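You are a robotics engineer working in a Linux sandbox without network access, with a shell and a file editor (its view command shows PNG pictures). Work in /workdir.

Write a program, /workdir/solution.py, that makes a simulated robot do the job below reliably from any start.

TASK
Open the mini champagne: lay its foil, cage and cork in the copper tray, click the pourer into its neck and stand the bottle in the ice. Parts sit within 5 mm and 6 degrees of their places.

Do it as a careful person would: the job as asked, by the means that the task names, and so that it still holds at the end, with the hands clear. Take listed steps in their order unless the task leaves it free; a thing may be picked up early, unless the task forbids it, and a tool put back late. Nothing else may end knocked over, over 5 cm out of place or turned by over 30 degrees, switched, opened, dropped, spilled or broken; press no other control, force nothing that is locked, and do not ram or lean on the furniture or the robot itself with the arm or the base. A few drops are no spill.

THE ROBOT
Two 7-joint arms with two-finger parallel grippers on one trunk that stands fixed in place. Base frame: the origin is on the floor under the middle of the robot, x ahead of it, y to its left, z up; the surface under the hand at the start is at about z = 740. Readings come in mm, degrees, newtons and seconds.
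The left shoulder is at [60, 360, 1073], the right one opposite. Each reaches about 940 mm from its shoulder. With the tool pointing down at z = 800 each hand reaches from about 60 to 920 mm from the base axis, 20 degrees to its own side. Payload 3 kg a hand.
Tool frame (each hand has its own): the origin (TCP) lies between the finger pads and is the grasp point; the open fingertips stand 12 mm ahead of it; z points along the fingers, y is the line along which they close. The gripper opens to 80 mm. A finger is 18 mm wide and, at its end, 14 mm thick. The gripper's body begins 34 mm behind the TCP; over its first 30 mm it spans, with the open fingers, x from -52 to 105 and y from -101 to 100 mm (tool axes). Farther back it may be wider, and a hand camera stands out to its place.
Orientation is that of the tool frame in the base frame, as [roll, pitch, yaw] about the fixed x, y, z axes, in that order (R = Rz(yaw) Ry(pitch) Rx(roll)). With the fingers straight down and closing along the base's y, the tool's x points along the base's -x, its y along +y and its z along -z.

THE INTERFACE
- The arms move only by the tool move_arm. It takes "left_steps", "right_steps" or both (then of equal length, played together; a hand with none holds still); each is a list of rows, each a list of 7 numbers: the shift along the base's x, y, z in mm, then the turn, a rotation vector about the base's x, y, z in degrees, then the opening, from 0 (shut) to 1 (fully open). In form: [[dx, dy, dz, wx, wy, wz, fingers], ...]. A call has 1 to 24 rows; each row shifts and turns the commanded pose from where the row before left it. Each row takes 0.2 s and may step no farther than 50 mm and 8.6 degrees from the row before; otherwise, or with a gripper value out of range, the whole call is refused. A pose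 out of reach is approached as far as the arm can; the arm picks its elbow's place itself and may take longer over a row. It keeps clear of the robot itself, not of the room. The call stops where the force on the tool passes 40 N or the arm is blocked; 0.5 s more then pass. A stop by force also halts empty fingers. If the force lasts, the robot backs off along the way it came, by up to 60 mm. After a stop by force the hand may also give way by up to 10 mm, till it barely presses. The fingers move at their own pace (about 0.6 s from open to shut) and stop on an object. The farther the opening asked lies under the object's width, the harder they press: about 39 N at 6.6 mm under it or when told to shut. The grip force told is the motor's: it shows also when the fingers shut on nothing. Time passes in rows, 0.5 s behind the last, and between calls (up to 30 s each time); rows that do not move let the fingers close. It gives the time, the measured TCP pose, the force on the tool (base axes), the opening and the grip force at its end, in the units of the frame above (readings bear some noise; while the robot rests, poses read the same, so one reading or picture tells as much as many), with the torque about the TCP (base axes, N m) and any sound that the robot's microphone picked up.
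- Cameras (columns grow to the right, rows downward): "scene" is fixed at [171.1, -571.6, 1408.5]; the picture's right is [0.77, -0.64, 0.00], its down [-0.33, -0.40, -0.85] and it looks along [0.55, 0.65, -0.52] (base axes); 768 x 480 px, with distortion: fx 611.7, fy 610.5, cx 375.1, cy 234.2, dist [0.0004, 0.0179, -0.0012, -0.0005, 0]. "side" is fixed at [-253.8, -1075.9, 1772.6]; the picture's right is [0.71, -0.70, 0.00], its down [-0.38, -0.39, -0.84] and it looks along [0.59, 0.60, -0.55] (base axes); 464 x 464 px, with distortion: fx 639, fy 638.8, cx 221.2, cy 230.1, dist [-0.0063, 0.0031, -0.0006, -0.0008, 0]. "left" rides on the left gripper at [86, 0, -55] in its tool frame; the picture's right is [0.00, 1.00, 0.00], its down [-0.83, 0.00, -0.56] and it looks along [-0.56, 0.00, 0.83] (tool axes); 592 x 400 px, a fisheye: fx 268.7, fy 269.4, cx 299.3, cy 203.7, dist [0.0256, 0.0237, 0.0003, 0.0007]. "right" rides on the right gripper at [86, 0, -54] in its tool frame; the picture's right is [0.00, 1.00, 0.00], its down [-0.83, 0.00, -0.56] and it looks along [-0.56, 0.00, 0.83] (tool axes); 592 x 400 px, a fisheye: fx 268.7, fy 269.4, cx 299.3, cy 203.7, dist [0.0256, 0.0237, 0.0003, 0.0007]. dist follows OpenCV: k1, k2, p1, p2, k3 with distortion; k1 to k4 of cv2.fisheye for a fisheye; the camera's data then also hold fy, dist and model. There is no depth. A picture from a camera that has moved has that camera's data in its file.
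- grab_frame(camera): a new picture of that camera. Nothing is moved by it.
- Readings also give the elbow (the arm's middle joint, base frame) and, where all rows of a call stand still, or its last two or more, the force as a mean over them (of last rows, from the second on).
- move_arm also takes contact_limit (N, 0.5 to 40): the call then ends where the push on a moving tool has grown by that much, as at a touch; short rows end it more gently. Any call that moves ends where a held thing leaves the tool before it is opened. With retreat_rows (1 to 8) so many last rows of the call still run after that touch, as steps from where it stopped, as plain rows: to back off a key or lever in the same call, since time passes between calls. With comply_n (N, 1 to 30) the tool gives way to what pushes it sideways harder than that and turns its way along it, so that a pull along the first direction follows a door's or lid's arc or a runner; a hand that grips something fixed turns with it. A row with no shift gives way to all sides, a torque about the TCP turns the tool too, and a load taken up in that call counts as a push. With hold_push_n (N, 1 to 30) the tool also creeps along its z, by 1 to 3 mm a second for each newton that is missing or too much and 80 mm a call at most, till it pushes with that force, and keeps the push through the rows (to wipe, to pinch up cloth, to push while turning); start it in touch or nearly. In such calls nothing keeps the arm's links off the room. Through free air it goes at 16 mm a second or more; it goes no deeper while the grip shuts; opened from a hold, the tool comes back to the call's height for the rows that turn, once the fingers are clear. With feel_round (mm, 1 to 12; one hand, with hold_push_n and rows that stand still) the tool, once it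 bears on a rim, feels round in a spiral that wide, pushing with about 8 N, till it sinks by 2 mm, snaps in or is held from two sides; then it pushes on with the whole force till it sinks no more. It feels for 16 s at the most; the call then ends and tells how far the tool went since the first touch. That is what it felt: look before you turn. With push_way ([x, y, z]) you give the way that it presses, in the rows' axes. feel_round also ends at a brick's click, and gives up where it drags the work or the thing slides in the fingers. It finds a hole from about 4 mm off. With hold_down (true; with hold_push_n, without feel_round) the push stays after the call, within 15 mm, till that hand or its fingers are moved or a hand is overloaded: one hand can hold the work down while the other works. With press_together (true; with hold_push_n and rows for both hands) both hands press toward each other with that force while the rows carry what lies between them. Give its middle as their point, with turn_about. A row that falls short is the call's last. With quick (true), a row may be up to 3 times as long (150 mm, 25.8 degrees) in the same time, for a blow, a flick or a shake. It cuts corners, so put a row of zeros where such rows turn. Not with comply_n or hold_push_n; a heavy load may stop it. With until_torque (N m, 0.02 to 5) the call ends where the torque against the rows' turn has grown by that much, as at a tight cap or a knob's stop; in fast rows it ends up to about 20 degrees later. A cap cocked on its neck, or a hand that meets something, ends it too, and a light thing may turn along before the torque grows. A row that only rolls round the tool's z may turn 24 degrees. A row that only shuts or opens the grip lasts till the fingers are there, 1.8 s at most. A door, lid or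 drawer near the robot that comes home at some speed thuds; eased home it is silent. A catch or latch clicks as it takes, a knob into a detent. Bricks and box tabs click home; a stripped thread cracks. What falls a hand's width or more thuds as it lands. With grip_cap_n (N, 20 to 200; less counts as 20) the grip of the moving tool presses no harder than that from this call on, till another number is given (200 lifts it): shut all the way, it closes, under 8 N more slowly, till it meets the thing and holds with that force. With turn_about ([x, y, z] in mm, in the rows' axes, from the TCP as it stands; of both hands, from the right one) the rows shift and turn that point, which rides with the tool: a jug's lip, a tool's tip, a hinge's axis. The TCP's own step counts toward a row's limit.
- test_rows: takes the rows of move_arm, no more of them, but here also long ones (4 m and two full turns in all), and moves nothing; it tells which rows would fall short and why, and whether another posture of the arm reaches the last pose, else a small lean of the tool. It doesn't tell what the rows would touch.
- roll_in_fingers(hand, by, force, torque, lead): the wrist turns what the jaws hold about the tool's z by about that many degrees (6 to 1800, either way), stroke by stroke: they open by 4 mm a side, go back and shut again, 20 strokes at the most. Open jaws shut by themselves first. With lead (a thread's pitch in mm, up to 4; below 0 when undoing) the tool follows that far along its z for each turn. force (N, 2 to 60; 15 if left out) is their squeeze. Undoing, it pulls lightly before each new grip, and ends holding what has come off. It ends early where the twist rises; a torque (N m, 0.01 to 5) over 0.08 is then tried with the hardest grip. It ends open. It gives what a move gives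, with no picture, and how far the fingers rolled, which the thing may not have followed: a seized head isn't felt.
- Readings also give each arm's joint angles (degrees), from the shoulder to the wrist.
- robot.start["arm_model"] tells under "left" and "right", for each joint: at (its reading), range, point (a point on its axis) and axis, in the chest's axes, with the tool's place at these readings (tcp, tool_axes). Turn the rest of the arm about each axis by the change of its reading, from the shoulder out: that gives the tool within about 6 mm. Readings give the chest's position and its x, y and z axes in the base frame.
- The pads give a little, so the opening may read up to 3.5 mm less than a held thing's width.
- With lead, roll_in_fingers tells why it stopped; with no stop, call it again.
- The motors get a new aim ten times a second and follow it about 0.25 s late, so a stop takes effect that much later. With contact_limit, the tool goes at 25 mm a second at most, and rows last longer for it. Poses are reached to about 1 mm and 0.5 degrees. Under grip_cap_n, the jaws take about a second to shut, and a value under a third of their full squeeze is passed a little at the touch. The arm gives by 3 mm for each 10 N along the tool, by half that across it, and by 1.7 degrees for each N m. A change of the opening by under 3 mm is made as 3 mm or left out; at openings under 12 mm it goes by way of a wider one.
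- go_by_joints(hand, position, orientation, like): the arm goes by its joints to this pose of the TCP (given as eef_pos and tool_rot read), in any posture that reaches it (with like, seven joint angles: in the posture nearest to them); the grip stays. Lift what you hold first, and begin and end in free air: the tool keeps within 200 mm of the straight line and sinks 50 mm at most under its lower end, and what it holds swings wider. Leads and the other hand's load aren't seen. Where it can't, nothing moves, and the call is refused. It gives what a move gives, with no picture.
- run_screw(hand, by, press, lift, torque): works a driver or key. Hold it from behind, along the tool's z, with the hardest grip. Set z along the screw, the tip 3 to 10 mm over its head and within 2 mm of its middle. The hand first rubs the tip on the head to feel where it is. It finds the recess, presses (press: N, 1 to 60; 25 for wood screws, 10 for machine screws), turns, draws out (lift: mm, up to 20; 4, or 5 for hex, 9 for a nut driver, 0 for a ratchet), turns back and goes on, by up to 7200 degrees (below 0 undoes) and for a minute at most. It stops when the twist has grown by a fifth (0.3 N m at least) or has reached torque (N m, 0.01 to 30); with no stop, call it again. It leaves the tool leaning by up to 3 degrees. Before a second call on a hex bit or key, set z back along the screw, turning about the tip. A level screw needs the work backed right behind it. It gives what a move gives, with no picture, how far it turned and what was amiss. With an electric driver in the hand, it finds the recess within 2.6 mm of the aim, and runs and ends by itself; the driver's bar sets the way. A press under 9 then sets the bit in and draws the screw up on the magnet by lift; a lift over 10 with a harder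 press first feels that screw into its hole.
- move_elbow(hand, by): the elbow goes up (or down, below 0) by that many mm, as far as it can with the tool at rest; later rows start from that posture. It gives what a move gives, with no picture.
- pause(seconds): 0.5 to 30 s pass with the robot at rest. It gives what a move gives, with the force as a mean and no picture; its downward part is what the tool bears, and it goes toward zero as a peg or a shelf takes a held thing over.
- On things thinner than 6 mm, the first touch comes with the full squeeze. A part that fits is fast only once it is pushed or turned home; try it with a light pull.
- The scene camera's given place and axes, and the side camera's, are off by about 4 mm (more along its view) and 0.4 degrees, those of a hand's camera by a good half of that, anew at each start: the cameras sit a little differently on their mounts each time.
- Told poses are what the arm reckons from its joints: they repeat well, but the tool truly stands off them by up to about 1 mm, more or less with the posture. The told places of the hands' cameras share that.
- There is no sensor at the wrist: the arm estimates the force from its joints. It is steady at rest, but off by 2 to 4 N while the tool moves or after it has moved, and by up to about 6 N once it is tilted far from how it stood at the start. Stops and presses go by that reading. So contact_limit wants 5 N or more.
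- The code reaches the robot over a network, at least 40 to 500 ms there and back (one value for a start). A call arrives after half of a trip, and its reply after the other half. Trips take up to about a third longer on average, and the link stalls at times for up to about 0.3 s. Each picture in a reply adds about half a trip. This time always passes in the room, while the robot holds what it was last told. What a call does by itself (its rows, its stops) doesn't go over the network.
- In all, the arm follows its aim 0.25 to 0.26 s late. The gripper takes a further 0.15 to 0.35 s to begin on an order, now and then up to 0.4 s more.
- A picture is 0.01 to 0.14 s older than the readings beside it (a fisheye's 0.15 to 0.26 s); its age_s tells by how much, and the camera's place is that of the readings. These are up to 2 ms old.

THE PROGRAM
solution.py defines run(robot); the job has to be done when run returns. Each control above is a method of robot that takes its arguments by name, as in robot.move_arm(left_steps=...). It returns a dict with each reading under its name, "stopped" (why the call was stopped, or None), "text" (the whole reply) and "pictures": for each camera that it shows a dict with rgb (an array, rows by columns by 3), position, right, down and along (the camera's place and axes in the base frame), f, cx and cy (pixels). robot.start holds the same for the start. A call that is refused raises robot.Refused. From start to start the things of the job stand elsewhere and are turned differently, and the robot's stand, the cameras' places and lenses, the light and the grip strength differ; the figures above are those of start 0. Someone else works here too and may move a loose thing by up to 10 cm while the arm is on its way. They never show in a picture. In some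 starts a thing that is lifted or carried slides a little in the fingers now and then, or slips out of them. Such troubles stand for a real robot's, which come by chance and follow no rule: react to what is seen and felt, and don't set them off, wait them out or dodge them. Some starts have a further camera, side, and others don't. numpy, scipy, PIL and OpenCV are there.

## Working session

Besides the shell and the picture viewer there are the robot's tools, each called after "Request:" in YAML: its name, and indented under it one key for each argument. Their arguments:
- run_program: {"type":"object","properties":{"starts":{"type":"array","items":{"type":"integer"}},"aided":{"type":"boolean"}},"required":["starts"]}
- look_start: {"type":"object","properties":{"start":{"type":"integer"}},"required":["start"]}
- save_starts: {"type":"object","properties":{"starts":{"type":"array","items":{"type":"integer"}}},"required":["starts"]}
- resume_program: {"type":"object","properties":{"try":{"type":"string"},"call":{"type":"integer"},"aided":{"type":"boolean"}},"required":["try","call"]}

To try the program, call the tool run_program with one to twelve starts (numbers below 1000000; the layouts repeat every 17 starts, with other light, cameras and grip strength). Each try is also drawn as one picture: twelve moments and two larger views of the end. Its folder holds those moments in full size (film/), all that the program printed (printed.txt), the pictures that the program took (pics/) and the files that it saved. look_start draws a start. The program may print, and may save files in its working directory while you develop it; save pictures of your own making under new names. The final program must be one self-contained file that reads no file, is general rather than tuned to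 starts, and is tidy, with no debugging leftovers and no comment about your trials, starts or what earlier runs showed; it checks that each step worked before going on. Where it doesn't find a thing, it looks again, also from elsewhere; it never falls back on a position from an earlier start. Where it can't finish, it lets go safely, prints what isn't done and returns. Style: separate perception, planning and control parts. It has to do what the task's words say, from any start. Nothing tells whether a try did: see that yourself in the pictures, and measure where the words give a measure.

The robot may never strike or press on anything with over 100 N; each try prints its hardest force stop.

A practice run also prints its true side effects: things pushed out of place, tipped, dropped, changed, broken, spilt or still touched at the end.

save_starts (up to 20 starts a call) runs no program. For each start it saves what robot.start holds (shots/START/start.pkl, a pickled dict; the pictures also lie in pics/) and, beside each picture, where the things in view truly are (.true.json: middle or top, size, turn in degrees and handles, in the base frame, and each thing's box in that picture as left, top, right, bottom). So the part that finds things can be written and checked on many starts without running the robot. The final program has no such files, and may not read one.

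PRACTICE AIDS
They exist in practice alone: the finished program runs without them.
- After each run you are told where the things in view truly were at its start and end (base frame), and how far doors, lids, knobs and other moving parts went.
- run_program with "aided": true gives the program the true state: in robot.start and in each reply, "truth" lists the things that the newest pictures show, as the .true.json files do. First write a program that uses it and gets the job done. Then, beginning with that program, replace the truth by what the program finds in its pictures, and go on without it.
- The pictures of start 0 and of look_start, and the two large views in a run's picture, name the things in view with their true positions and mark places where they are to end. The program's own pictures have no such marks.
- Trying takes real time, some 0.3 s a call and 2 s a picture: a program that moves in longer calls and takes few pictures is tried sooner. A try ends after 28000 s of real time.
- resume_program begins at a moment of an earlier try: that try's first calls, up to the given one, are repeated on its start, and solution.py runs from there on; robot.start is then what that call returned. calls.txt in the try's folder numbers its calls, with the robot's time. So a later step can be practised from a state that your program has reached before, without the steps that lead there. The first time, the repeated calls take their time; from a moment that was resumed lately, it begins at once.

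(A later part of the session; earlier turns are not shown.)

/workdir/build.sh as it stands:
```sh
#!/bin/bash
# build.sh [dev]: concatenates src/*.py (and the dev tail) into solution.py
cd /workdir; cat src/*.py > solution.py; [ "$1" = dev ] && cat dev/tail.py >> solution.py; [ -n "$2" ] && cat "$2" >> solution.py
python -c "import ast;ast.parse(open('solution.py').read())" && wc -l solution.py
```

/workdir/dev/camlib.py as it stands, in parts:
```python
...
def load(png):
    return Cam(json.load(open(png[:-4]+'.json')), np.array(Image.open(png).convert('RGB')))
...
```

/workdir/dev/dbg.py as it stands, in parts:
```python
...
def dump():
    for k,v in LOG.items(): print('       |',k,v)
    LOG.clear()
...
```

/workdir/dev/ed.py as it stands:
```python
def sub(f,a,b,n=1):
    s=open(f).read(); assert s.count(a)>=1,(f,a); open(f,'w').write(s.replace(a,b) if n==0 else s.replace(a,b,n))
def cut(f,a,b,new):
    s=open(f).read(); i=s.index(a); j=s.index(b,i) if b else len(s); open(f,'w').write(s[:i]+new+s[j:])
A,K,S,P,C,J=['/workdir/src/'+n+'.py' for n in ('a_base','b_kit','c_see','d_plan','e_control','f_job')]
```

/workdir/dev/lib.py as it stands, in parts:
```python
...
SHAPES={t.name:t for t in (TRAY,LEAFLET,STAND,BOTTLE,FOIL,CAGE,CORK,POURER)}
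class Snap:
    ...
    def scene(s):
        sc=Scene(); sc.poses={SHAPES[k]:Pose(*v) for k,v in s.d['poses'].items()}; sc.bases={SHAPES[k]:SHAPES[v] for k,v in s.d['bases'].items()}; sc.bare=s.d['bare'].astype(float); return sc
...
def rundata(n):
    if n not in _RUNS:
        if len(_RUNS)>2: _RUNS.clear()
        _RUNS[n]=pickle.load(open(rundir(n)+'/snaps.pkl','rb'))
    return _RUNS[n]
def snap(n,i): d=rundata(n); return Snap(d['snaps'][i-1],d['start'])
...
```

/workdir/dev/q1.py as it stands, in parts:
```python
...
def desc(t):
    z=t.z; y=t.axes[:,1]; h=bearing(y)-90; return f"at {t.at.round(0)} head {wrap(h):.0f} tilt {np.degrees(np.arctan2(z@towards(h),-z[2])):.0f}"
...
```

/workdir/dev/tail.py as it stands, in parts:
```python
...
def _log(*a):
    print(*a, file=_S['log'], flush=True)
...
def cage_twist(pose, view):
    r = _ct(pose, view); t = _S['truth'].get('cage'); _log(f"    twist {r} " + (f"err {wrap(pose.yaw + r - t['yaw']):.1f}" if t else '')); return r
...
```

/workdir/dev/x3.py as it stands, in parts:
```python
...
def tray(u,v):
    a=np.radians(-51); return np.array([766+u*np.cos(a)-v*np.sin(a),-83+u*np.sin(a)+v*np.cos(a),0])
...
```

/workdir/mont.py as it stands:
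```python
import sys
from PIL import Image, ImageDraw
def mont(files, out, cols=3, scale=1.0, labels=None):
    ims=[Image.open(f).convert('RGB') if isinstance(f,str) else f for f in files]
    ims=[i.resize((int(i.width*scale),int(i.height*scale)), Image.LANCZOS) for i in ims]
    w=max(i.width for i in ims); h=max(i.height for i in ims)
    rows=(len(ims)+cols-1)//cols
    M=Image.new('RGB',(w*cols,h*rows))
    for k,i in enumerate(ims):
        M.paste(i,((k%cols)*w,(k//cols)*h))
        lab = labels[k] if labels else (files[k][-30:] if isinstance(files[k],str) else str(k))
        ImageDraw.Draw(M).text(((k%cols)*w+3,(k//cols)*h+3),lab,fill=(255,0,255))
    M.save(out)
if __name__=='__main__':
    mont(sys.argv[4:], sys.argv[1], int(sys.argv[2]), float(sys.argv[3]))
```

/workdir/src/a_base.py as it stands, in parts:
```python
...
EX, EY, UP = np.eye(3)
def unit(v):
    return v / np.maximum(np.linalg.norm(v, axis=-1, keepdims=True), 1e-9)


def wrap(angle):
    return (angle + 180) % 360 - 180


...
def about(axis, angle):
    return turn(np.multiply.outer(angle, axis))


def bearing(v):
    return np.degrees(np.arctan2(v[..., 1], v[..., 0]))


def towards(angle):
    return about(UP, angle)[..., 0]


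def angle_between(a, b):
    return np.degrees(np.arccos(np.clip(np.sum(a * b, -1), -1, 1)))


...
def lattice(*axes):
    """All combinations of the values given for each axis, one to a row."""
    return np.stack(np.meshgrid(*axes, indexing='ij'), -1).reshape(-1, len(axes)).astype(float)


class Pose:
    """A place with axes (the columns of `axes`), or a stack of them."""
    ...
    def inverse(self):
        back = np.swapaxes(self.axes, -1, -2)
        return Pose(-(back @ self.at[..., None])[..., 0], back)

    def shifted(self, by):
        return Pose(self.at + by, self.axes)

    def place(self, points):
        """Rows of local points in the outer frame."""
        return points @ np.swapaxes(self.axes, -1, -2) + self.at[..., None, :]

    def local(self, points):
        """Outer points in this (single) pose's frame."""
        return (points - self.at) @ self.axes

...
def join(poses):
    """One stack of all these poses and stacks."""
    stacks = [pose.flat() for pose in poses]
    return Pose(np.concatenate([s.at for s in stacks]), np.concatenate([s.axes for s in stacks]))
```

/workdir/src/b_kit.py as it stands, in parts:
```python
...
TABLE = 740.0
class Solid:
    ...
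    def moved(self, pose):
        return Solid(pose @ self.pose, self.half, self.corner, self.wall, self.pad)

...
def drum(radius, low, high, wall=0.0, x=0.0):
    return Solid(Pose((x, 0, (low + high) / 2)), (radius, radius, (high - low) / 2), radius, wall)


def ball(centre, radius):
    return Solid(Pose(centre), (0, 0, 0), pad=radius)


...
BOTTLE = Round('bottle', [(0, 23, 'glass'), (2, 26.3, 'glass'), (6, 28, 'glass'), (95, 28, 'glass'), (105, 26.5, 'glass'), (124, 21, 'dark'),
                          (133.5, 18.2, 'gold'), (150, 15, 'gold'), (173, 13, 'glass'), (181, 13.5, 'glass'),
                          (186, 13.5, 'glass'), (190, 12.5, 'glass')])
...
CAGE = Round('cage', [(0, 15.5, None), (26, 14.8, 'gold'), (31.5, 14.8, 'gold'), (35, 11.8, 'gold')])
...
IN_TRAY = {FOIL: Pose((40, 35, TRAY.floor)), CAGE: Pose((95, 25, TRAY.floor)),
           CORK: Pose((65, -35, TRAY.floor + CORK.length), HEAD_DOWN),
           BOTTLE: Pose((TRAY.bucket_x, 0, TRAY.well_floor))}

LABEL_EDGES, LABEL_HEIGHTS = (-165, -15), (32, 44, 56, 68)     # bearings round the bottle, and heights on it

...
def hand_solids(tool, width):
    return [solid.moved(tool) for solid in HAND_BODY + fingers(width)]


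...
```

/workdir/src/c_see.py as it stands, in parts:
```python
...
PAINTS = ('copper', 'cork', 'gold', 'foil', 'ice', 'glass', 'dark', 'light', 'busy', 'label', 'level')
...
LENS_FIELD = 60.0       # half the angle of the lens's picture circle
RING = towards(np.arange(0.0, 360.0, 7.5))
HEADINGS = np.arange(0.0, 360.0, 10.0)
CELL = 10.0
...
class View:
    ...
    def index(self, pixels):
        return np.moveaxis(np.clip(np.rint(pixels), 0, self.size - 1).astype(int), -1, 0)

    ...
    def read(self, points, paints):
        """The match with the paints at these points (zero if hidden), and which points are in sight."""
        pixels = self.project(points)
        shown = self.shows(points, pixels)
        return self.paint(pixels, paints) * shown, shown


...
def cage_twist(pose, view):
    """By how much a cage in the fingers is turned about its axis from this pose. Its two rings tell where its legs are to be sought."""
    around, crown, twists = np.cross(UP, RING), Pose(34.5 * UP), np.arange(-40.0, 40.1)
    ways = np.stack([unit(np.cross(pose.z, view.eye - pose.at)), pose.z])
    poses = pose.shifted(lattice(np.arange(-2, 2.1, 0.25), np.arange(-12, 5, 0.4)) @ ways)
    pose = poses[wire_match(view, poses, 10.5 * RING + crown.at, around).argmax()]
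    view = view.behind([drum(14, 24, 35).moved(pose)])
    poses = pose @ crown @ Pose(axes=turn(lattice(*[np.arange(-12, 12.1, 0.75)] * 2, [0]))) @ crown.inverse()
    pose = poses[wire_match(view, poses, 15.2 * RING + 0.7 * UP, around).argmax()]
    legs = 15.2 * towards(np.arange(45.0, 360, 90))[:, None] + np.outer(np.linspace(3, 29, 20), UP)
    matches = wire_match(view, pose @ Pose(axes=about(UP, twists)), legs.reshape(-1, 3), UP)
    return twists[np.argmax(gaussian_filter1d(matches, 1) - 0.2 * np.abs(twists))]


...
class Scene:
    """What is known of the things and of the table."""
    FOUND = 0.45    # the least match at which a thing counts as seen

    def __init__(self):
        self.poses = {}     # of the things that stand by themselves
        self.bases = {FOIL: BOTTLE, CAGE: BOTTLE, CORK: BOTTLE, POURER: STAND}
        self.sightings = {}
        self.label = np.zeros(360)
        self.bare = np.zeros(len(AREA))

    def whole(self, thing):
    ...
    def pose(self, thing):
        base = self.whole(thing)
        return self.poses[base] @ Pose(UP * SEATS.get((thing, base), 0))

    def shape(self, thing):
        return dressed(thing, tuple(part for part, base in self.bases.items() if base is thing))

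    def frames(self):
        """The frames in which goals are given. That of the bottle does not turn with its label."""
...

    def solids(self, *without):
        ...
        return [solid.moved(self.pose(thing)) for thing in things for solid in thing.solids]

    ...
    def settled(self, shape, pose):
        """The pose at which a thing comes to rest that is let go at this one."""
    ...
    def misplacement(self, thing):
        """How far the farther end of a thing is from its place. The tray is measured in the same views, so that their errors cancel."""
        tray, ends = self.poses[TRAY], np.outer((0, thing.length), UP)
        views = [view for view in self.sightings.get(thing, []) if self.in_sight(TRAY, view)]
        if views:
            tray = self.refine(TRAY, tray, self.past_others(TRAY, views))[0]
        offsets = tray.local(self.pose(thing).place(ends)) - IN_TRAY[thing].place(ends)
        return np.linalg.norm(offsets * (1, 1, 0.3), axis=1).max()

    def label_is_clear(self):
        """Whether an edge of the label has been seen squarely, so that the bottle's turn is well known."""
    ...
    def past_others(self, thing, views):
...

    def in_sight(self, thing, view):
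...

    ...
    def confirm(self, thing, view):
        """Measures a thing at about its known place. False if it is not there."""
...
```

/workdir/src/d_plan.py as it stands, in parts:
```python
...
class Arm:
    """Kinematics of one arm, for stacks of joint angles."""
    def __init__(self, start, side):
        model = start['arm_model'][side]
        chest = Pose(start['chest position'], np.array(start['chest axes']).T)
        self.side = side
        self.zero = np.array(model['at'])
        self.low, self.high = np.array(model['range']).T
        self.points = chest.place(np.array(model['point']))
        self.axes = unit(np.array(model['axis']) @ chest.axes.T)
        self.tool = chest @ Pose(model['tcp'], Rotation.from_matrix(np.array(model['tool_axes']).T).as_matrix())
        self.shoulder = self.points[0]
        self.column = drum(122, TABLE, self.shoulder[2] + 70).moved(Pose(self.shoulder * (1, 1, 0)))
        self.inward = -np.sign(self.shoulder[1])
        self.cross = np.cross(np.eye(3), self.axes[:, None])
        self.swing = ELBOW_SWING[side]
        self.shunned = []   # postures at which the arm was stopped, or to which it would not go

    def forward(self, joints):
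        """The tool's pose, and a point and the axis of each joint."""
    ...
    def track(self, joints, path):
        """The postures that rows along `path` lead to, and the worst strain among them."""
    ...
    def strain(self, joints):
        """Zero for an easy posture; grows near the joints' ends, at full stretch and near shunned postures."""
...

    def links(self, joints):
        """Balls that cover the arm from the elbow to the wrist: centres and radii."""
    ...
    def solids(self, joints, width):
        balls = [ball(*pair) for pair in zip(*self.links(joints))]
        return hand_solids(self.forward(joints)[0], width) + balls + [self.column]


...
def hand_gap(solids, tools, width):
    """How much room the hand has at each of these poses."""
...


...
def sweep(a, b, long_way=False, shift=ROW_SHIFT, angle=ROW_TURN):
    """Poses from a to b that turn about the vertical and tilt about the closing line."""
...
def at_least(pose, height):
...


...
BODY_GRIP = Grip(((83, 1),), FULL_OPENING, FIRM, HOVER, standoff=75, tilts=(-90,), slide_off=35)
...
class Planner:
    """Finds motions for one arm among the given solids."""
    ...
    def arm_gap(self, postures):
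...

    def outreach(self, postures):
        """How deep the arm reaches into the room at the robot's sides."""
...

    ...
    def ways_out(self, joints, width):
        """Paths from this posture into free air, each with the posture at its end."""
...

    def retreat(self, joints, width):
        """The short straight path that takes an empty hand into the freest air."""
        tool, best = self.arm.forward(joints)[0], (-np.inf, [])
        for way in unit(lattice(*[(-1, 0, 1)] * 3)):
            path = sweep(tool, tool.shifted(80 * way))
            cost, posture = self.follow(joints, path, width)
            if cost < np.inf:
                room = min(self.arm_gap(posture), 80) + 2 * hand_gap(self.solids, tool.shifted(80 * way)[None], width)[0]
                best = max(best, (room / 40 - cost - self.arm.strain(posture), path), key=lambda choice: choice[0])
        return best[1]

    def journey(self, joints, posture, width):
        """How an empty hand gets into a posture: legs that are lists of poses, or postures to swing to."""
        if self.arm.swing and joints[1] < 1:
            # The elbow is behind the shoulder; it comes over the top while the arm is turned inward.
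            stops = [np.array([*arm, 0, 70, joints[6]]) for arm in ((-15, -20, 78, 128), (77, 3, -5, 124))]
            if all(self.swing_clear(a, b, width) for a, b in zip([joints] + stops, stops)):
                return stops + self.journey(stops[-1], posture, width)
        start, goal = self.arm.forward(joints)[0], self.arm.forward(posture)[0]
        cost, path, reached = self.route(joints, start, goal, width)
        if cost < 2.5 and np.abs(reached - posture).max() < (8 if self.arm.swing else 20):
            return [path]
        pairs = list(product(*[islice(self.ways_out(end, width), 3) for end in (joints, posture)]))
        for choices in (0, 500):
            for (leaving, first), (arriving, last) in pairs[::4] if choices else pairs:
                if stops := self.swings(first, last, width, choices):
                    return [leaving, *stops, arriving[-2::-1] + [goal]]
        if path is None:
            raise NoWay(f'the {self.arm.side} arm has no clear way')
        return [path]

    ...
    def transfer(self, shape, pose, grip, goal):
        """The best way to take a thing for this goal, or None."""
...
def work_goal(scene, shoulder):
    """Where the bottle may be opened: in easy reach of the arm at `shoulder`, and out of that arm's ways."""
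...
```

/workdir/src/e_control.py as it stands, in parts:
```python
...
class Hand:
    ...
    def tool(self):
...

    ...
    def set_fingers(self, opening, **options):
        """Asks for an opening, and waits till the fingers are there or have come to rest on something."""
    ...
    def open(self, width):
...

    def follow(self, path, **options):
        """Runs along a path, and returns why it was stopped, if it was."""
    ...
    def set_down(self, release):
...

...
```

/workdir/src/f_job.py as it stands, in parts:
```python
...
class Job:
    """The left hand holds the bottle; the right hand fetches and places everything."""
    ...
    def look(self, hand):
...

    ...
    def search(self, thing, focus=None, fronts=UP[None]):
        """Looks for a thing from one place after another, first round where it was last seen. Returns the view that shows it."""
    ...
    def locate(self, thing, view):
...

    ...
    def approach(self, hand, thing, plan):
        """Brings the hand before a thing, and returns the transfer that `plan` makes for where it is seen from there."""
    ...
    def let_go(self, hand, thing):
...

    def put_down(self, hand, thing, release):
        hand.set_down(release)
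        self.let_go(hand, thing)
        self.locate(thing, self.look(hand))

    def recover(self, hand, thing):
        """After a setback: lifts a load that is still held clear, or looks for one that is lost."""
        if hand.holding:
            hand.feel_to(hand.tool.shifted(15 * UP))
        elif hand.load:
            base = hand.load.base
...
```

```bash
cd /workdir; n=$(grep -n "approach cage" runs/061_start156/log.txt | head -1 | cut -d: -f1); sed -n "$n,+36p" runs/061_start156/log.txt | cut -c1-200 | sed 's/ q\[[^]]*\]//'
```

```text
    approach cage cost 0.5 pick [579.8 130.3 943.9] h8 t-0 l0 anchor tray (4.0s)
  #74 142s r 11 {'contact_limit': 7.0} [580.1 129.7 942.6] h8 t-0 l0 F[-0.1  1.5  1.6] w47.4/0  
  #75 144s r 1 {'grip_cap_n': 200} [580.5 129.7 943.5] h9 t-0 l-0 F[-0.1  1.7  1.8] w28.9/39  
  #76 145s r 1 {'grip_cap_n': 200} [580.5 129.7 943.5] h9 t-0 l-0 F[-0.1  1.7  1.8] w28.9/39  
  #77 148s r 13  [580.3 129.7 999.4] h9 t-0 l-0 F[-1.   0.8  1.9] w28.9/39   heard: pop
    delivery 9 (0.2s)
  #78 151s r 9  [658.5 -92.3 872.8] h4 t-0 l0 F[-0.2  1.   0.1] w28.9/39  
  #80 picture 14 right
    confirm tray True [750.5 -59.5 740. ] y-175.7 z[0. 0. 1.] ERR [ -0.5  -0.5 -48. ] yaw 0.3 tilt 0.0/0 (0.1s)
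  #82 picture 15 right
    twist 6.0 err 1.3
    delivery 1 (0.2s)
  #83 155s r 1  [657.6 -91.6 872.8] h-2 t-0 l0 F[-0.3  0.8  2. ] w28.9/40  
  #85 picture 16 right
    confirm tray True [750.4 -59.4 740. ] y-175.8 z[0. 0. 1.] ERR [ -0.6  -0.4 -48. ] yaw 0.2 tilt 0.0/0 (0.1s)
  #87 picture 17 right
    twist -1.0 err 0.5
    carry [657.5 -91.3 773. ] h-1 t0 l0 (0.8s)
  #88 162s r 16 {'contact_limit': 7.0} [657.6 -91.7 795.1] h-1 t0 l-0 F[-0.3  1.2  1.7] w28.9/39  
  #89 167s r 20 {'contact_limit': 5} [657.6 -91.6 772.2] h-1 t0 l0 F[-1.6  2.   2.9] w28.3/39  
    lower -0.8 (0.0s)
  #90 168s r 1  [657.2 -91.7 770.7] h-1 t0 l0 F[-1.2  1.6  1.1] w47.3/0  
  #91 170s r 5  [657.4 -91.7 820.9] h-1 t0 l0 F[-0.6  1.5  1.2] w47.3/0  
  #93 picture 18 right
    confirm cage True [656.5 -91.3 744. ] y-176.1 z[0. 0. 1.] ERR [-0.5 -0.3  0.5] yaw -10.1 tilt 0.0/0 (0.1s)
    misplacement cage 1.0 views 1 (0.0s)
  #94 190s r 1  [657.5 -91.7 820.9] h-1 t0 l0 F[-0.7  1.5  1.2] w42.3/0  
    journey [4, 'J', 2] (0.1s)
  #95 191s r 4  [656.4 -91.3 959.7] h-1 t0 l0 F[-0.2  1.  -0.1] w42.3/0  
  #96 194s r J  [ 549.   105.8 1019.8] h38 t45 l-0 F[-0.5  2.4  0.3] w42.3/0 dq2 
  #97 195s r 2  [548.9 105.4 981.5] h38 t45 l0 F[-0.2  1.3  0. ] w42.3/0  
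  #99 picture 19 right
    confirm bottle True [579.2 129.5 739.4] y-171.6 z[0. 0. 1.] ERR [-0.7 -1.1 -0.6] yaw -4.6 tilt 0.3/0 (0.1s)
    approach cork cost 4.0 pick [576.2 127.9 945.4] h38 t45 l-0 anchor None (17.3s)
  #100 197s r 1  [548.  106.3 980.3] h39 t45 l-0 F[0.2 0.  0.1] w42.3/0  
  #101 200s r 10 {'contact_limit': 7.0} [576.9 128.3 945.8] h38 t45 l-0 F[-0.9  0.2 -0.1] w42.3/0  
  #102 202s r 1 {'grip_cap_n': 200} [576.8 128.3 945.9] h38 t45 l-0 F[-1.1  0.  -0.1] w24.2/38  
```

```bash
cd /workdir; for d in runs/05[0-9]_* runs/06[01]_*; do [ -f $d/log.txt ] && grep -q SCORE $d/log.txt && echo "$(basename $d) $(grep twist $d/log.txt | awk '{printf "%s/%s ",$2,$4}') | $(grep SCORE $d/log.txt | sed 's/.*yaws//;s/pourer.*//') | $(grep 'approach cage' $d/log.txt | sed 's/.*\] //;s/ l.*anchor//;s/(.*//' | tr '\n' ';')"; done | cut -c1-170
```

```text
050_start111 3.0/2.4  |  -2 2  | h91 t-8 tray ;
050_start113 8.0/3.8 -4.0/-0.6 3.0/2.5  |  -3 -2  | h119 t15 tray ;
050_start116 4.0/9.6  |  -10 8  | h22 t-15 tray ;
050_start122 7.0/1.3 1.0/2.5  |  -3 11  | h19 t-15 tray ;
050_start128 4.0/1.7  |  -2 2  | h95 t-8 tray ;
050_start129 -4.0/-0.2 -1.0/-1.1  |  1 1  | h-44 t-15 tray ;
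050_start130 3.0/0.5  |  -2 50  | h130 t-0 tray ;
050_start131 -13.0/2.1 -2.0/0.3  |  0 2  | h-53 t-8 tray ;
055_start116 4.0/0.6  |  -1 2  | h21 t-15 tray ;
055_start122 8.0/-0.2 0.0/0.4  |  0 4  | h8 t-0 tray ;
055_start130 3.0/1.6  |  -2 2  | h133 t-0 tray ;
055_start132 6.0/0.7 -1.0/0.3  |  1 4  | h20 t-8 tray ;
055_start133 26.0/2.7 -2.0/0.1  |  0 6  | h5 t-15 tray ;
055_start134 4.0/0.7 1.0/2.2  |  -2 -2  | h46 t-15 tray ;
055_start135 -3.0/0.2  |  0 -3  | h-77 t-22 tray ;
055_start136 -4.0/0.9 0.0/0.6  |  0 2  | h-16 t-15 tray ;
056_start116  |  -1 -83  | 
057_start137 -2.0/1.3 -1.0/0.8 0.0/1.8 -1.0/0.8 1.0/2.1 -1.0/1.6 -1.0/0.7 3.0/3.6 0.0/4.3 -2.0/2.7 -5.0/-2.9 -1.0/-4.0  |  -18 -137  | h-22 t-7 tray ;
057_start138  |  -56 75  | h-128 t-15 tray ;
057_start139 4.0/0.8 0.0/0.3  |  -1 3  | h17 t-0 tray ;
057_start142 19.0/0.7 0.0/0.7  |  0 -8  | h56 t-0 tray ;
057_start144 0.0/1.2  |  -1 95  | h-1 t-15 tray ;
057_start146 -2.0/0.8  |  -2 2  | h-45 t-15 tray ;
060_start112 7.0/0.9 0.0/1.6  |  -2 -5  | h-46 t-15 tray ;
060_start136  |  -68 -138  | h-15 t-15 tray ;
060_start138  |  -45 1  | h-127 t-15 tray ;
060_start142 14.0/0.9 -1.0/0.6  |  0 5  | h62 t-0 tray ;
060_start144 -1.0/1.8  |  -1 4  | h0 t-15 tray ;
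060_start147 3.0/1.5  |  -1 47  | h129 t-0 tray ;
061_start154 -4.0/1.0 0.0/1.2  |  -1 1  | h-10 t-15 tray ;
061_start156 6.0/1.3 -1.0/0.5  |  10 5  | h8 t-0 tray ;
061_start157 1.0/1.1  |  0 2  | h3 t-8 tray ;
061_start158  |  -72  | 
061_start160 0.0/2.0  |  -1 -1  | h-57 t22 tray ;
061_start165 -12.0/2.7 0.0/3.0  |  -4 -2  | h-56 t-8 tray ;
061_start166 5.0/1.3 0.0/0.8  |  -1 3  | h21 t-8 tray ;
061_start168 19.0/0.4 -1.0/0.1  |  1 5  | h47 t-15 tray ;
```

```bash
cd /workdir; cat > /tmp/a.py <<'E'
import glob,re
for d in sorted(glob.glob('runs/05[5-9]_*')+glob.glob('runs/06[01]_*')):
    try: L=open(d+'/log.txt').read().splitlines()
    except: continue
    sc=[l for l in L if l.startswith('SCORE')]
    if not sc or 'z851' not in sc[0]: continue
    out=[]; seen=False
    i0=max(i for i,l in enumerate(L) if 'approach pourer' in l) if any('approach pourer' in l for l in L) else 0
    for l in L[i0:]:
        m=re.search(r'(confirm|find) bottle True.*yaw (\S+) tilt',l)
        if m: out.append(m[2])
        if 'label_is_clear' in l: out.append(l.split()[1][0])
        if 'approach bottle' in l: out.append('['+re.search(r't-?\d+',l.split('] ')[1])[0]+(' tray' if 'tray' in l else '')+']')
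    print(d[5:],' '.join(out),'=> true',sc[0].split('yaws')[1].split()[1])
E
python /tmp/a.py
```

```text
055_start116 -4.0 F -3.0 T T -3.0 [t-52] -3.3 F -2.3 T T -2.3 [t-52 tray] -2.1 => true 2
055_start122 -7.1 F -3.1 T T -3.1 [t-60 tray] -3.6 => true 4
055_start130 -2.0 F -2.0 T T -2.0 [t-52 tray] -2.6 => true 2
055_start132 -5.0 F -3.0 T T -3.0 [t-52 tray] -3.3 => true 4
055_start133 -20.9 F -2.0 T T -2.0 [t-52] -2.0 F -3.0 T T -4.0 [t-52 tray] -5.9 => true 6
055_start134 -1.2 F -1.2 T T -1.2 [t-52 tray] 2.6 => true -2
055_start135 2.8 F 0.9 T T 0.9 [t-59 tray] 3.7 => true -3
055_start136 5.0 F 5.1 F 5.1 T 5.1 [t-52] 5.3 F -2.7 T T -2.7 [t-52] -0.9 F -1.9 T T -1.9 [t-52 tray] -1.6 => true 2
057_start139 -2.1 F -2.0 T T -2.0 [t-60 tray] -2.5 => true 3
057_start146 2.9 F 2.1 T T 2.1 [t-52] 2.8 F -2.2 T T -2.2 [t-52 tray] -2.3 => true 2
060_start138 -0.1 F -0.2 T T -0.2 [t-52 tray] -0.9 => true 1
060_start142 -2.8 F -2.3 T T -2.3 [t-53 tray] -4.8 => true 5
061_start154 5.1 F 4.2 F -2.8 F -0.8 -0.8 [t-52] -1.1 F -3.1 T T -3.1 [t-52] -2.4 F -1.4 T T -1.4 [t-52 tray] -1.0 => true 1
061_start156 -4.6 F -2.6 F -2.6 T -2.6 [t-52 tray] -4.7 => true 5
061_start157 1.1 F -3.7 F -1.7 T -2.7 [t-52] -2.8 F -3.8 T T -3.8 [t-52] -2.9 F -1.9 T T -1.9 [t-52 tray] -2.0 => true 2
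061_start160 -2.9 F -1.9 T T -2.9 [t-52] -2.6 F 0.4 T T 0.4 [t-60 tray] 1.5 => true -1
061_start165 -1.2 F 1.8 T T 1.8 [t-52 tray] 2.7 => true -2
061_start166 -4.1 F -3.1 T T -3.1 [t-52 tray] -3.4 => true 3
061_start168 -1.2 F -1.1 T T -1.1 [t-60 tray] -1.2 F -4.2 F -4.2 T -4.2 [t-52 tray] -4.8 => true 5
```

```bash
cd /workdir/dev; export OMP_NUM_THREADS=1 OPENBLAS_NUM_THREADS=1
cat > q67.py <<'E'
from lib import *
runs=[tuple(map(int,re.findall(r'(\d+)_start(\d+)',d)[0])) for d in sorted(glob.glob('/workdir/runs/055_*')+glob.glob('/workdir/runs/061_*')+glob.glob('/workdir/runs/060_*')) ] if (re:=__import__('re')) else 0
rows=[]
for run in runs:
    D=rundata(run)['snaps']
    for i in range(5,len(D)):
        d=D[i-1]; t=d['truth'].get('bottle')
        if not t or 'bottle' not in d['poses'] or t['centre'][2]>840 or d['load']: continue
        s=snap(run,i); sc=s.scene()
        if not sc.confirm(BOTTLE,s.view): continue
        p=sc.poses[BOTTLE]; pose=Pose(p.at,about(UP,t['yaw'])); v=sc.past_others(BOTTLE,[s.view])[0]
        normals=towards(np.arange(360.0)); points=pose.place((BOTTLE.radius*normals[:,None]+np.outer(LABEL_HEIGHTS,UP)).reshape(-1,3))
        lab,shown=(a.reshape(360,-1) for a in v.read(points,PAINTS.index('label')))
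        eye=pose.local(v.eye); el=angle_between(unit(eye-50*UP),UP)
        for e,side in zip(LABEL_EDGES,(-1,1)):
            off=wrap(bearing(eye)-e); idx=np.arange(e-14,e+15)
            if abs(off)>50 or not shown[idx].all(): continue
            prof=lab[idx].mean(1); inner,outer=(prof[:5].mean(),prof[-5:].mean())[::side]
            if inner<0.7 or outer>0.3: continue
            width=prof.sum()-14.5    # how far the label reaches beyond the edge
            rows.append((run[0],run[1],i,e,off*side,el,np.linalg.norm(eye),width,inner,outer))
R=np.array(rows); np.save('/tmp/lab.npy',R)
for e in LABEL_EDGES:
    r=R[R[:,3]==e]; print(e,len(r),'beyond',r[:,7].mean().round(2),r[:,7].std().round(2))
    for lo in (-50,-25,-10,10,25):
        q=r[(r[:,4]>=lo)&(r[:,4]<{-50:-25,-25:-10,-10:10,10:25,25:50}[lo])]
        if len(q): print('   off',lo,len(q),q[:,7].mean().round(2),q[:,7].std().round(2),'el',q[:,5].mean().round(),'d',q[:,6].mean().round(),q[:,8].mean().round(2),q[:,9].mean().round(2))
E
time python q67.py
```

```text
-165 80 beyond -1.96 2.18
   off -50 5 0.43 0.73 el 38.0 d 286.0 1.0 0.0
   off -10 43 -1.05 1.2 el 35.0 d 334.0 0.99 0.11
   off 10 14 -4.09 1.84 el 43.0 d 353.0 0.97 0.03
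   off 25 18 -3.14 2.55 el 58.0 d 455.0 0.97 0.0
-15 69 beyond -2.58 1.96
   off -50 11 -1.32 1.93 el 43.0 d 341.0 0.99 0.0
   off -25 10 -2.34 0.89 el 56.0 d 288.0 1.0 0.0
   off -10 26 -2.64 1.77 el 47.0 d 317.0 0.96 0.04
   off 10 15 -3.13 2.55 el 43.0 d 298.0 0.96 0.01
   off 25 7 -3.51 1.01 el 60.0 d 313.0 1.0 0.0
real	1m26.930s
user	1m20.083s
sys	0m1.613s
```

```bash
cd /workdir/dev; export OMP_NUM_THREADS=1 OPENBLAS_NUM_THREADS=1
cat > /tmp/e.py <<'E'
from ed import *
sub(K,"(-165, -15), (32","(-163, -17), (32")
sub(P,"""        self.column = drum(122, TABLE, self.shoulder[2] + 70).moved(Pose(self.shoulder * (1, 1, 0)))
""","""        self.column = drum(122, TABLE, self.shoulder[2] + 70).moved(Pose(self.shoulder * (1, 1, 0)))
""")
E
PYTHONPATH=. python /tmp/e.py
cat > q68.py <<'E'
from lib import *
import re
runs=[tuple(map(int,re.findall(r'(\d+)_start(\d+)',d)[0])) for d in sorted(glob.glob('/workdir/runs/055_*')+glob.glob('/workdir/runs/061_*')+glob.glob('/workdir/runs/060_*')+glob.glob('/workdir/runs/050_*')) ]
rng=np.random.default_rng(0); out=[]
for run in runs:
    D=rundata(run)['snaps']; first=True
    for i in range(5,len(D)):
        d=D[i-1]; t=d['truth'].get('cage')
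        if not t or 'cage' not in d['poses'] or t['centre'][2]!=761 or t.get('tilt') or d['load']: continue
        s=snap(run,i); sc=s.scene()
        if np.linalg.norm(s.view.eye-t['centre'])>330 or not sc.in_sight(CAGE,s.view) or not sc.confirm(CAGE,s.view): continue
        out.append((run,i,first,np.array(sc.poses[CAGE].at),t['yaw'],sc.past_others(CAGE,[s.view])[0])); first=False
res=[]
for run,i,first,at,yaw,v in out:
    e=[]
    for o in (0,10,-10):
        p=Pose(at,about(UP,yaw+o)); e.append(o+cage_twist(p,v))
    print(run,i,'first' if first else '     ',round(np.linalg.norm(v.eye-at)),'slant',round(angle_between(unit(v.eye-at),UP)),'az',round((bearing(v.eye-at)-yaw)%90),e)
keep=[]
for run,i,first,at,yaw,v in out:
    keep.append((run,i,first,at,yaw))
pickle.dump(keep,open('/tmp/cagev.pkl','wb'))
E
time python q68.py > /tmp/o.txt; grep first /tmp/o.txt | sed 's/np.float64//g'; grep -v first /tmp/o.txt | sed 's/np.float64//g' | awk 'NR%3==0' | head -40
```

```text
(50, 111) 18 first 155 slant 26 az 9 [(16.0), (16.0), (18.0)]
(50, 113) 18 first 155 slant 47 az 76 [(6.0), (11.0), (-5.0)]
(50, 116) 15 first 163 slant 21 az 18 [(2.0), (17.0), (6.0)]
(50, 122) 20 first 164 slant 20 az 6 [(4.0), (3.0), (-8.0)]
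(50, 128) 20 first 158 slant 27 az 7 [(4.0), (11.0), (4.0)]
(50, 129) 16 first 161 slant 20 az 12 [(2.0), (17.0), (4.0)]
(50, 130) 14 first 156 slant 34 az 88 [(-1.0), (9.0), (0.0)]
(50, 131) 19 first 165 slant 26 az 15 [(19.0), (23.0), (-10.0)]
(55, 116) 15 first 159 slant 21 az 8 [(2.0), (13.0), (2.0)]
(55, 122) 20 first 160 slant 32 az 83 [(5.0), (5.0), (6.0)]
(55, 130) 14 first 157 slant 34 az 86 [(8.0), (12.0), (-2.0)]
(55, 132) 22 first 163 slant 27 az 2 [(3.0), (15.0), (6.0)]
(55, 133) 18 first 162 slant 21 az 60 [(3.0), (3.0), (7.0)]
(55, 134) 16 first 158 slant 20 az 87 [(-3.0), (19.0), (-7.0)]
(55, 135) 25 first 167 slant 15 az 12 [(14.0), (16.0), (-5.0)]
(55, 136) 17 first 163 slant 20 az 14 [(6.0), (18.0), (-12.0)]
(60, 112) 59 first 163 slant 21 az 5 [(0.0), (17.0), (1.0)]
(60, 142) 20 first 159 slant 33 az 77 [(12.0), (10.0), (-9.0)]
(60, 144) 44 first 163 slant 20 az 79 [(-8.0), (9.0), (-18.0)]
(60, 147) 18 first 163 slant 32 az 87 [(15.0), (13.0), (0.0)]
(61, 154) 18 first 163 slant 21 az 1 [(-3.0), (10.0), (-2.0)]
(61, 156) 18 first 160 slant 33 az 72 [(3.0), (10.0), (-12.0)]
(61, 157) 24 first 155 slant 27 az 22 [(0.0), (25.0), (-11.0)]
(61, 160) 22 first 148 slant 52 az 67 [(-4.0), (26.0), (-10.0)]
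(61, 165) 24 first 156 slant 25 az 13 [(10.0), (22.0), (-10.0)]
(61, 166) 19 first 156 slant 26 az 7 [(7.0), (18.0), (9.0)]
(61, 168) 18 first 163 slant 20 az 72 [(5.0), (4.0), (7.0)]
(50, 113) 22       322 slant 60 az 52 [(10.0), (37.0), (9.0)]
(50, 116) 17       298 slant 61 az 78 [(0.0), (0.0), (1.0)]
(50, 116) 27       326 slant 1 az 52 [(-4.0), (0.0), (-4.0)]
(50, 116) 40       299 slant 45 az 78 [(-28.0), (10.0), (-27.0)]
(50, 116) 43       339 slant 18 az 56 [(-19.0), (1.0), (-20.0)]
(50, 116) 46       324 slant 23 az 81 [(-21.0), (10.0), (-15.0)]
(50, 116) 49       296 slant 8 az 29 [(0.0), (10.0), (-9.0)]
(50, 116) 52       301 slant 10 az 1 [(6.0), (10.0), (-10.0)]
(50, 116) 55       326 slant 1 az 57 [(-2.0), (3.0), (-6.0)]
(50, 122) 29       114 slant 56 az 7 [(17.0), (14.0), (19.0)]
(50, 122) 33       337 slant 10 az 78 [(-17.0), (36.0), (-17.0)]
(50, 122) 36       112 slant 56 az 9 [(5.0), (23.0), (-10.0)]
(50, 122) 39       318 slant 19 az 43 [(-6.0), (10.0), (-6.0)]
(50, 122) 42       319 slant 19 az 43 [(-2.0), (22.0), (-2.0)]
(50, 128) 30       318 slant 48 az 48 [(-9.0), (-7.0), (-9.0)]
(50, 129) 24       192 slant 55 az 7 [(-4.0), (-2.0), (-4.0)]
(50, 129) 29       327 slant 22 az 59 [(-4.0), (8.0), (-27.0)]
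(50, 130) 21       192 slant 56 az 10 [(-4.0), (-6.0), (-11.0)]
(50, 131) 30       313 slant 46 az 50 [(-25.0), (41.0), (-24.0)]
(55, 116) 29       298 slant 45 az 68 [(-8.0), (-7.0), (-3.0)]
(55, 116) 43       300 slant 45 az 68 [(0.0), (8.0), (-2.0)]
(55, 122) 30       165 slant 25 az 90 [(-3.0), (2.0), (-7.0)]
(55, 130) 17       280 slant 58 az 60 [(0.0), (10.0), (-10.0)]
(55, 130) 25       293 slant 43 az 81 [(-33.0), (-24.0), (-45.0)]
(55, 132) 30       189 slant 31 az 55 [(-13.0), (11.0), (-12.0)]
(55, 133) 26       192 slant 55 az 9 [(-9.0), (-3.0), (-8.0)]
(55, 134) 19       333 slant 64 az 52 [(0.0), (10.0), (-10.0)]
(55, 134) 27       296 slant 44 az 0 [(0.0), (11.0), (-10.0)]
(55, 135) 37       249 slant 43 az 65 [(-6.0), (-3.0), (-8.0)]
(55, 135) 44       270 slant 25 az 42 [(9.0), (10.0), (20.0)]
(55, 136) 21       322 slant 79 az 45 [(-3.0), (-2.0), (-3.0)]
(55, 136) 40       342 slant 18 az 10 [(-23.0), (14.0), (-20.0)]
(60, 112) 64       236 slant 56 az 2 [(-12.0), (-11.0), (-10.0)]
(60, 112) 76       306 slant 10 az 86 [(0.0), (10.0), (-10.0)]
(60, 142) 24       308 slant 40 az 38 [(0.0), (41.0), (-14.0)]
(60, 142) 30       286 slant 41 az 6 [(-12.0), (-13.0), (-10.0)]
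(60, 142) 44       287 slant 41 az 5 [(-13.0), (-16.0), (-10.0)]
(60, 144) 51       194 slant 54 az 9 [(2.0), (3.0), (-10.0)]
(60, 144) 140       307 slant 11 az 89 [(7.0), (25.0), (15.0)]
(61, 154) 21       289 slant 59 az 4 [(-9.0), (-9.0), (-9.0)]
real	0m51.202s
user	0m45.131s
sys	0m2.936s
```

```bash
cd /workdir/dev; export OMP_NUM_THREADS=1 OPENBLAS_NUM_THREADS=1
cat > /tmp/e.py <<'E'
from ed import *
sub(P,"""        balls = [ball(*pair) for pair in zip(*self.links(joints))]
        return hand_solids(self.forward(joints)[0], width) + balls + [self.column]
""","""        foot = [ball(self.shoulder - drop * UP, self.column.corner) for drop in (0, 80, 160, 240)]
        return hand_solids(self.forward(joints)[0], width) + [ball(*pair) for pair in zip(*self.links(joints))] + foot
""")
sub(P,"""        for way in unit(lattice(*[(-1, 0, 1)] * 3)):
            path = sweep(tool, tool.shifted(80 * way))
            cost, posture = self.follow(joints, path, width)
            if cost < np.inf:
""","""        for way in unit(lattice(*[(-1, 0, 1)] * 3)):
            path = sweep(tool, tool.shifted(80 * way))
            cost, posture = self.follow(joints, path, width)
            if path and cost < np.inf:
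""")
sub(S,"towards(np.arange(45.0, 360, 90))","towards(np.arange(46.0, 360, 90))")
sub(S,"""        offsets = tray.local(self.pose(thing).place(ends)) - IN_TRAY[thing].place(ends)
        return np.linalg.norm(offsets * (1, 1, 0.3), axis=1).max()
""","""        offsets = tray.local(self.pose(thing).place(ends)) - IN_TRAY[thing].place(ends)
        twist = abs(wrap(self.pose(thing).yaw - tray.yaw)) if thing is CAGE else 0
        return max(np.linalg.norm(offsets * (1, 1, 0.3), axis=1).max(), MM_PER_DEGREE * twist)
""")
sub(S,"""    FOUND = 0.45    # the least match at which a thing counts as seen
""","""    FOUND = 0.45    # the least match at which a thing counts as seen
""")
sub(S,"""RING = towards(np.arange(0.0, 360.0, 7.5))
""","""MM_PER_DEGREE = 5 / 6   # a part's turn off its place is weighed against its shift as their tolerances are
RING = towards(np.arange(0.0, 360.0, 7.5))
""")
sub(J,"""        hand.set_down(release)
        self.let_go(hand, thing)
        self.locate(thing, self.look(hand))
""","""        hand.set_down(release)
        if thing is CAGE:       # it may roll as it touches down or is let go
            hand.set_fingers(hand.load.grip.opening)
            pose = self.scene.settled(CAGE, hand.tool @ hand.load.held)
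            twist = cage_twist(pose, hand.look())
            hand.load = replace(hand.load, held=hand.tool.inverse() @ pose @ Pose(axes=about(UP, twist)))
        self.let_go(hand, thing)
        self.locate(thing, self.look(hand))
""")
E
PYTHONPATH=. python /tmp/e.py
cat > q69.py <<'E'
from lib import *
from q1 import desc
run=(61,158); s=snap(run,5); st=s.st; sc=Scene(); poses,sc.bare=pickle.load(open('/tmp/sc158.pkl','rb')); sc.poses={SHAPES[k]:Pose(*v) for k,v in poses.items()}
L,R=Arm(st,'left'),Arm(st,'right'); r=s.d['reading']; qr=np.array(r['right_joint angles']); ql=np.array(r['left_joint angles'])
P=Planner(L,sc.solids(BOTTLE)+R.solids(qr,80),sc.frames()); goal=work_goal(sc,R.shoulder)
T=P.transfer(sc.shape(BOTTLE),sc.pose(BOTTLE),BODY_GRIP,goal); print(T.cost,desc(T.pick),T.posture.round())
P=Planner(L,sc.solids()+R.solids(qr,80),sc.frames())
def show(legs):
    for l in legs: print('   ',(len(l),desc(l[0]),desc(l[-1])) if isinstance(l,list) and l else l if isinstance(l,list) else l.round())
show(P.journey(ql,T.posture,80))
q=np.array([18,36,69,121,-52,100,-5.]); L.shunned+=[q]; print('gap',P.arm_gap(q))
path=P.retreat(q,80); print(len(path),path and desc(path[-1]))
if path: q=L.track(q,path)[0][-1]; show(P.journey(q,T.posture,80))
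print([ (len(p),w.round()) for p,w in P.ways_out(T.posture,80)])
E
python q69.py
```

```text
3.071661333057481 at [318.  -6. 823.] head 154 tilt -90 [ 123.   36.  -27.  157. -108.   78.   14.]Traceback (most recent call last):
  File "/workdir/dev/q69.py", line 10, in <module>
    show(P.journey(ql,T.posture,80))
         ~~~~~~~~~^^^^^^^^^^^^^^^^^
  File "/workdir/src/d_plan.py", line 439, in journey
    return stops + self.journey(stops[-1], posture, width)
                   ~~~~~~~~~~~~^^^^^^^^^^^^^^^^^^^^^^^^^^^
  File "/workdir/src/d_plan.py", line 450, in journey
    raise NoWay(f'the {self.arm.side} arm has no clear way')
lib.NoWay: the left arm has no clear way
```

```bash
cd /workdir/dev; export OMP_NUM_THREADS=1 OPENBLAS_NUM_THREADS=1
head -9 q69.py > q70.py; cat >> q70.py <<'E'
W=list(P.ways_out(T.posture,80)); print([(len(p),w.round()) for p,w in W])
q0=np.array([77,3,-5,124,0,70,ql[6]]); W0=list(P.ways_out(q0,80)); print([(len(p),w.round()) for p,w in W0])
def why(a,b):
    postures = np.linspace(a, b, 3 + int(np.abs(b - a).max() / 4)); tools, outreach = L.forward(postures)[0], P.outreach(postures)
    straight = np.linspace(tools.at[0], tools.at[-1], len(postures))
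    print('dev',np.linalg.norm(tools.at - straight, axis=1).max().round(),'sink',(straight[:,2].min()-tools.at[:,2].min()).round(),'out',outreach.max().round(),'arm',P.arm_gap(postures).round()[::3],'hand',hand_gap(P.solids,tools,80).min().round())
print(P.arm_gap(q0),L.links(q0)[0][-2:],L.forward(q0)[0].at)
for p,w in W[:3]: why(q0,w)
why(ql,np.array([-15,-20,78,128,0,70,ql[6]]));why(np.array([-15,-20,78,128,0,70,ql[6]]),q0)
E
python q70.py; grep -B12 -m1 "approach bottle" ../runs/038_start5/log.txt | cut -c1-160
```

```text
3.071661333057481 at [318.  -6. 823.] head 154 tilt -90 [ 123.   36.  -27.  157. -108.   78.   14.]
[]
[(0, array([ 77.,   3.,  -5., 124.,   0.,  70.,  18.])), (1, array([ 77.,   1.,  -5., 122.,  -0.,  73.,  18.])), (0, array([ 77.,   3.,  -5., 124.,   0.,  70.,  18.])), (0, array([ 77.,   3.,  -5., 124.,   0.,  70.,  18.]))]
93.41075209836623 [[ 200.15  -73.13 1219.2 ]
 [ 226.91 -155.32 1201.17]] [208.38 -95.33 995.54]
dev 52.0 sink 0.0 out 12.0 arm [115. 114. 112. 111. 108. 106. 103.] hand 35.0
dev 52.0 sink 0.0 out -3.0 arm [103. 106. 110. 113. 115. 116. 117. 118. 101.] hand 35.0
    journey ['J', 'J', 0, 'J', 'J', 1] (0.4s)
  #13 36s l J  [ 287.3  -40.3 1031. ] h-48 t-9 l22 F[-1.7  1.4 -1. ] w80.1 q[-14 -19  77 128  -1  70  15] dq1 
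  #14 40s l J  [208.6 -95.1 995.3] h-59 t-16 l4 F[-1.   1.1  0.2] w80.1 q[ 75   3  -3 124   0  70  14] dq2 
  #15 41s l J  [166.  -14.7 878.9] h-95 t-42 l24 F[-0.5 -0.7  0.6] w80.1 q[ 90  14  -5 132 -25  74  15] dq2 
  #16 44s l J  [238.8  22.  822.6] h162 t-90 l-0 F[-1.6 -1.2  1.3] w80.1 q[123  35 -25 153 -97  77   7] dq3 
  #17 44s l 1  [238.8  21.5 822.9] h162 t-90 l0 F[-1.3 -1.5  1.6] w80.1 q[123  35 -25 153 -97  77   7]  
  #19 picture 6 left
    confirm bottle True [323.9  -3.9 740.8] y120.0 z[-0. -0.  1.] ERR [6.1 1.8 0.8] yaw -1.0 tilt 0.5/0 (0.2s)
    journey [1] (0.0s)
  #20 47s l 1  [249.1  22.7 823.3] h160 t-90 l-0 F[-2.5 -0.1  0.8] w80.1 q[ 123   36  -26  154 -100   77    9]  
  #22 picture 7 left
    confirm bottle True [323.9  -4.3 740.7] y118.0 z[-0. -0.  1.] ERR [6.1 1.5 0.7] yaw -3.0 tilt 0.5/0 (0.2s)
    approach bottle cost 3.1 pick [320.4  -3.3 823.7] h158 t-90 l-0 anchor None (1.8s)
```

```bash
cd /workdir/dev; export OMP_NUM_THREADS=1 OPENBLAS_NUM_THREADS=1
head -9 q69.py > q70.py; cat >> q70.py <<'E'
tool=L.forward(T.posture)[0]; home=unit((L.shoulder-tool.at)*(1,1,0))
for h,b in ((220,0),(160,0),(120,0),(100,0),(0,0),(160,-30),(120,-20),(220,-40),(280,-70)):
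    high=at_least(tool,TABLE+h); end=high.shifted(b*home); path=sweep(tool,high)+sweep(high,end); c,q=P.follow(T.posture,path,80); q2=L.approach(T.posture,end,8)[0]
    print(h,b,'hand',hand_gap(P.solids,end[None],80).round(),round(c,1),q2.round(),'arm',P.arm_gap(q2).round(1),L.strain(q2).round(1))
E
python q70.py
```

```text
3.071661333057481 at [318.  -6. 823.] head 154 tilt -90 [ 123.   36.  -27.  157. -108.   78.   14.]
220 0 hand [35.] inf [ 128.   -8.  -43.  172. -121.   88.  -15.] arm -24.2 inf
160 0 hand [35.] inf [ 127.   14.  -36.  166. -114.   82.    1.] arm 1.8 0.5
120 0 hand [35.] 1.0 [ 125.   26.  -31.  161. -110.   79.    9.] arm 11.7 0.3
100 0 hand [35.] 0.6 [ 124.   32.  -29.  159. -109.   79.   11.] arm 15.9 0.2
0 0 hand [32.] 0.0 [ 123.   36.  -27.  157. -108.   78.   14.] arm 19.2 0.2
160 -30 hand [32.] inf [ 125.   17.  -37.  162. -116.   79.    0.] arm 26.9 0.3
120 -20 hand [33.] 1.0 [ 124.   27.  -32.  159. -112.   78.    8.] arm 29.1 0.2
220 -40 hand [22.] inf [ 127.   -2.  -45.  165. -123.   83.  -14.] arm 8.2 0.5
280 -70 hand [35.] inf [ 125.  -16.  -47.  164. -128.   82.  -29.] arm 21.6 0.4
```

```bash
cd /workdir/dev; export OMP_NUM_THREADS=1 OPENBLAS_NUM_THREADS=1
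head -9 q69.py > q70.py; cat >> q70.py <<'E'
for shift in ((0,0),(-15,10),(10,-20),(-30,-30),(0,40),(30,0)):
  L.shunned.clear(); sc.poses[BOTTLE]=Pose(*poses['bottle']).shifted(np.array([*shift,0])); print('shift',shift)
  for k in range(6):
    T=Planner(L,sc.solids(BOTTLE)+R.solids(qr,80),sc.frames()).transfer(sc.shape(BOTTLE),sc.pose(BOTTLE),BODY_GRIP,work_goal(sc,R.shoulder))
    if not T: print('none'); break
    P=Planner(L,sc.solids()+R.solids(qr,80),sc.frames()); print('  ',round(T.cost,1),desc(T.pick),T.posture.round(),P.arm_gap(T.posture).round())
    try: legs=P.journey(ql,T.posture,80); print('    ',[len(l) if isinstance(l,list) else l.round() for l in legs[2:]]); break
    except NoWay: L.shunned.append(T.posture)
E
time python q70.py
```

```text
3.071661333057481 at [318.  -6. 823.] head 154 tilt -90 [ 123.   36.  -27.  157. -108.   78.   14.]
shift (0, 0)
   3.1 at [318.  -6. 823.] head 154 tilt -90 [ 123.   36.  -27.  157. -108.   78.   14.] 19.0
   6.1 at [318.  -6. 823.] head -176 tilt -90 [123.  40. -27. 139. -72.  75.  -9.] 30.0
     [0, array([131.,   0., -36., 150., -83.,  94., -29.]), 6]
shift (-15, 10)
   3.3 at [303.   4. 823.] head 164 tilt -90 [128.  36. -27. 153. -92.  75.   6.] 30.0
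   5.2 at [303.   4. 823.] head 154 tilt -90 [ 126.   36.  -26.  158. -104.   78.   14.] 8.0
   7.0 at [303.   3. 823.] head -166 tilt -90 [124.  42. -27. 133. -60.  78. -16.] 30.0
     [0, array([132.,   7., -36., 143., -71.,  97., -31.]), 6]
shift (10, -20)
   2.9 at [328. -26. 823.] head 154 tilt -90 [ 121.   36.  -28.  154. -110.   77.   12.] 30.0
   6.0 at [328. -26. 823.] head -176 tilt -90 [121.  41. -27. 135. -74.  75. -11.] 30.0
     [0, array([129.,   3., -36., 147., -83.,  92., -30.]), 6]
shift (-30, -30)
   3.1 at [288. -36. 823.] head 154 tilt -90 [ 129.   36.  -27.  153. -102.   76.    9.] 30.0
   5.6 at [288. -36. 823.] head -176 tilt -90 [126.  42. -27. 134. -68.  76. -14.] 30.0
     [0, array([138.,  -4., -33., 155., -74., 101., -27.]), 8]
shift (0, 40)
   3.5 at [318.  34. 823.] head 164 tilt -90 [125.  35. -26. 157. -95.  76.  10.] 15.0
     [31]
shift (30, 0)
   2.9 at [348.  -6. 823.] head 154 tilt -90 [ 117.   36.  -27.  156. -114.   79.   15.] 27.0
   5.4 at [348.  -6. 823.] head -176 tilt -90 [119.  40. -27. 138. -77.  74.  -8.] 30.0
     [0, array([125.,  13., -35., 148., -84.,  85., -22.]), 4]
real	0m13.319s
user	0m13.180s
sys	0m0.080s
```

```bash
cd /workdir/dev; export OMP_NUM_THREADS=1 OPENBLAS_NUM_THREADS=1
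cat > /tmp/e.py <<'E'
from ed import *
cut(P,"    def retreat(self, joints, width):","    def journey(",'''    def retreat(self, joints, width):
        """The short straight path that takes an empty hand into the freest air."""
        tool, best = self.arm.forward(joints)[0], (-np.inf, [])
        for way in unit(lattice(*[(0, -1, 1)] * 3)):
            path = sweep(tool, tool.shifted(80 * way)) or [tool]
            cost, posture = self.follow(joints, path, width)
            if cost < np.inf:
                room = min(self.arm_gap(posture), 80) + 2 * hand_gap(self.solids, path[-1][None], width)[0]
                best = max(best, (room / 40 - cost - self.arm.strain(posture), path), key=lambda choice: choice[0])
        return best[1]

''')
E
PYTHONPATH=. python /tmp/e.py
head -9 q69.py > q70.py; cat >> q70.py <<'E'
print([desc(p) for p in P.retreat(ql,80)], desc(L.forward(ql)[0]))
q=np.array([18,36,69,121,-52,100,-5.]); L.shunned+=[q]; print('gap',P.arm_gap(q))
path=P.retreat(q,80); print(len(path),path and desc(path[-1]))
E
python q70.py
cat > y45.py <<'E'

# practice only: lays the cage three times
_left = [2]
_ip = Job.is_placed
def _placed(self, thing):
    r = _ip(self, thing)
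    if thing is CAGE and _left[0]: _left[0] -= 1; _log('    FORCED AGAIN', r); return False
    return r
Job.is_placed = _placed
_run5 = run
def run(robot): _left[0] = 2; _run5(robot)
E
```

```text
3.071661333057481 at [318.  -6. 823.] head 154 tilt -90 [ 123.   36.  -27.  157. -108.   78.   14.]
['at [ 550.  197. 1161.] head 0 tilt -0'] at [ 550.  197. 1161.] head 0 tilt -0
gap -4.618633434196937
3 at [224.   8. 870.] head -121 tilt -47
```

```bash
cd /workdir; ./build.sh dev dev/y45.py
```

```text
2468 solution.py
```

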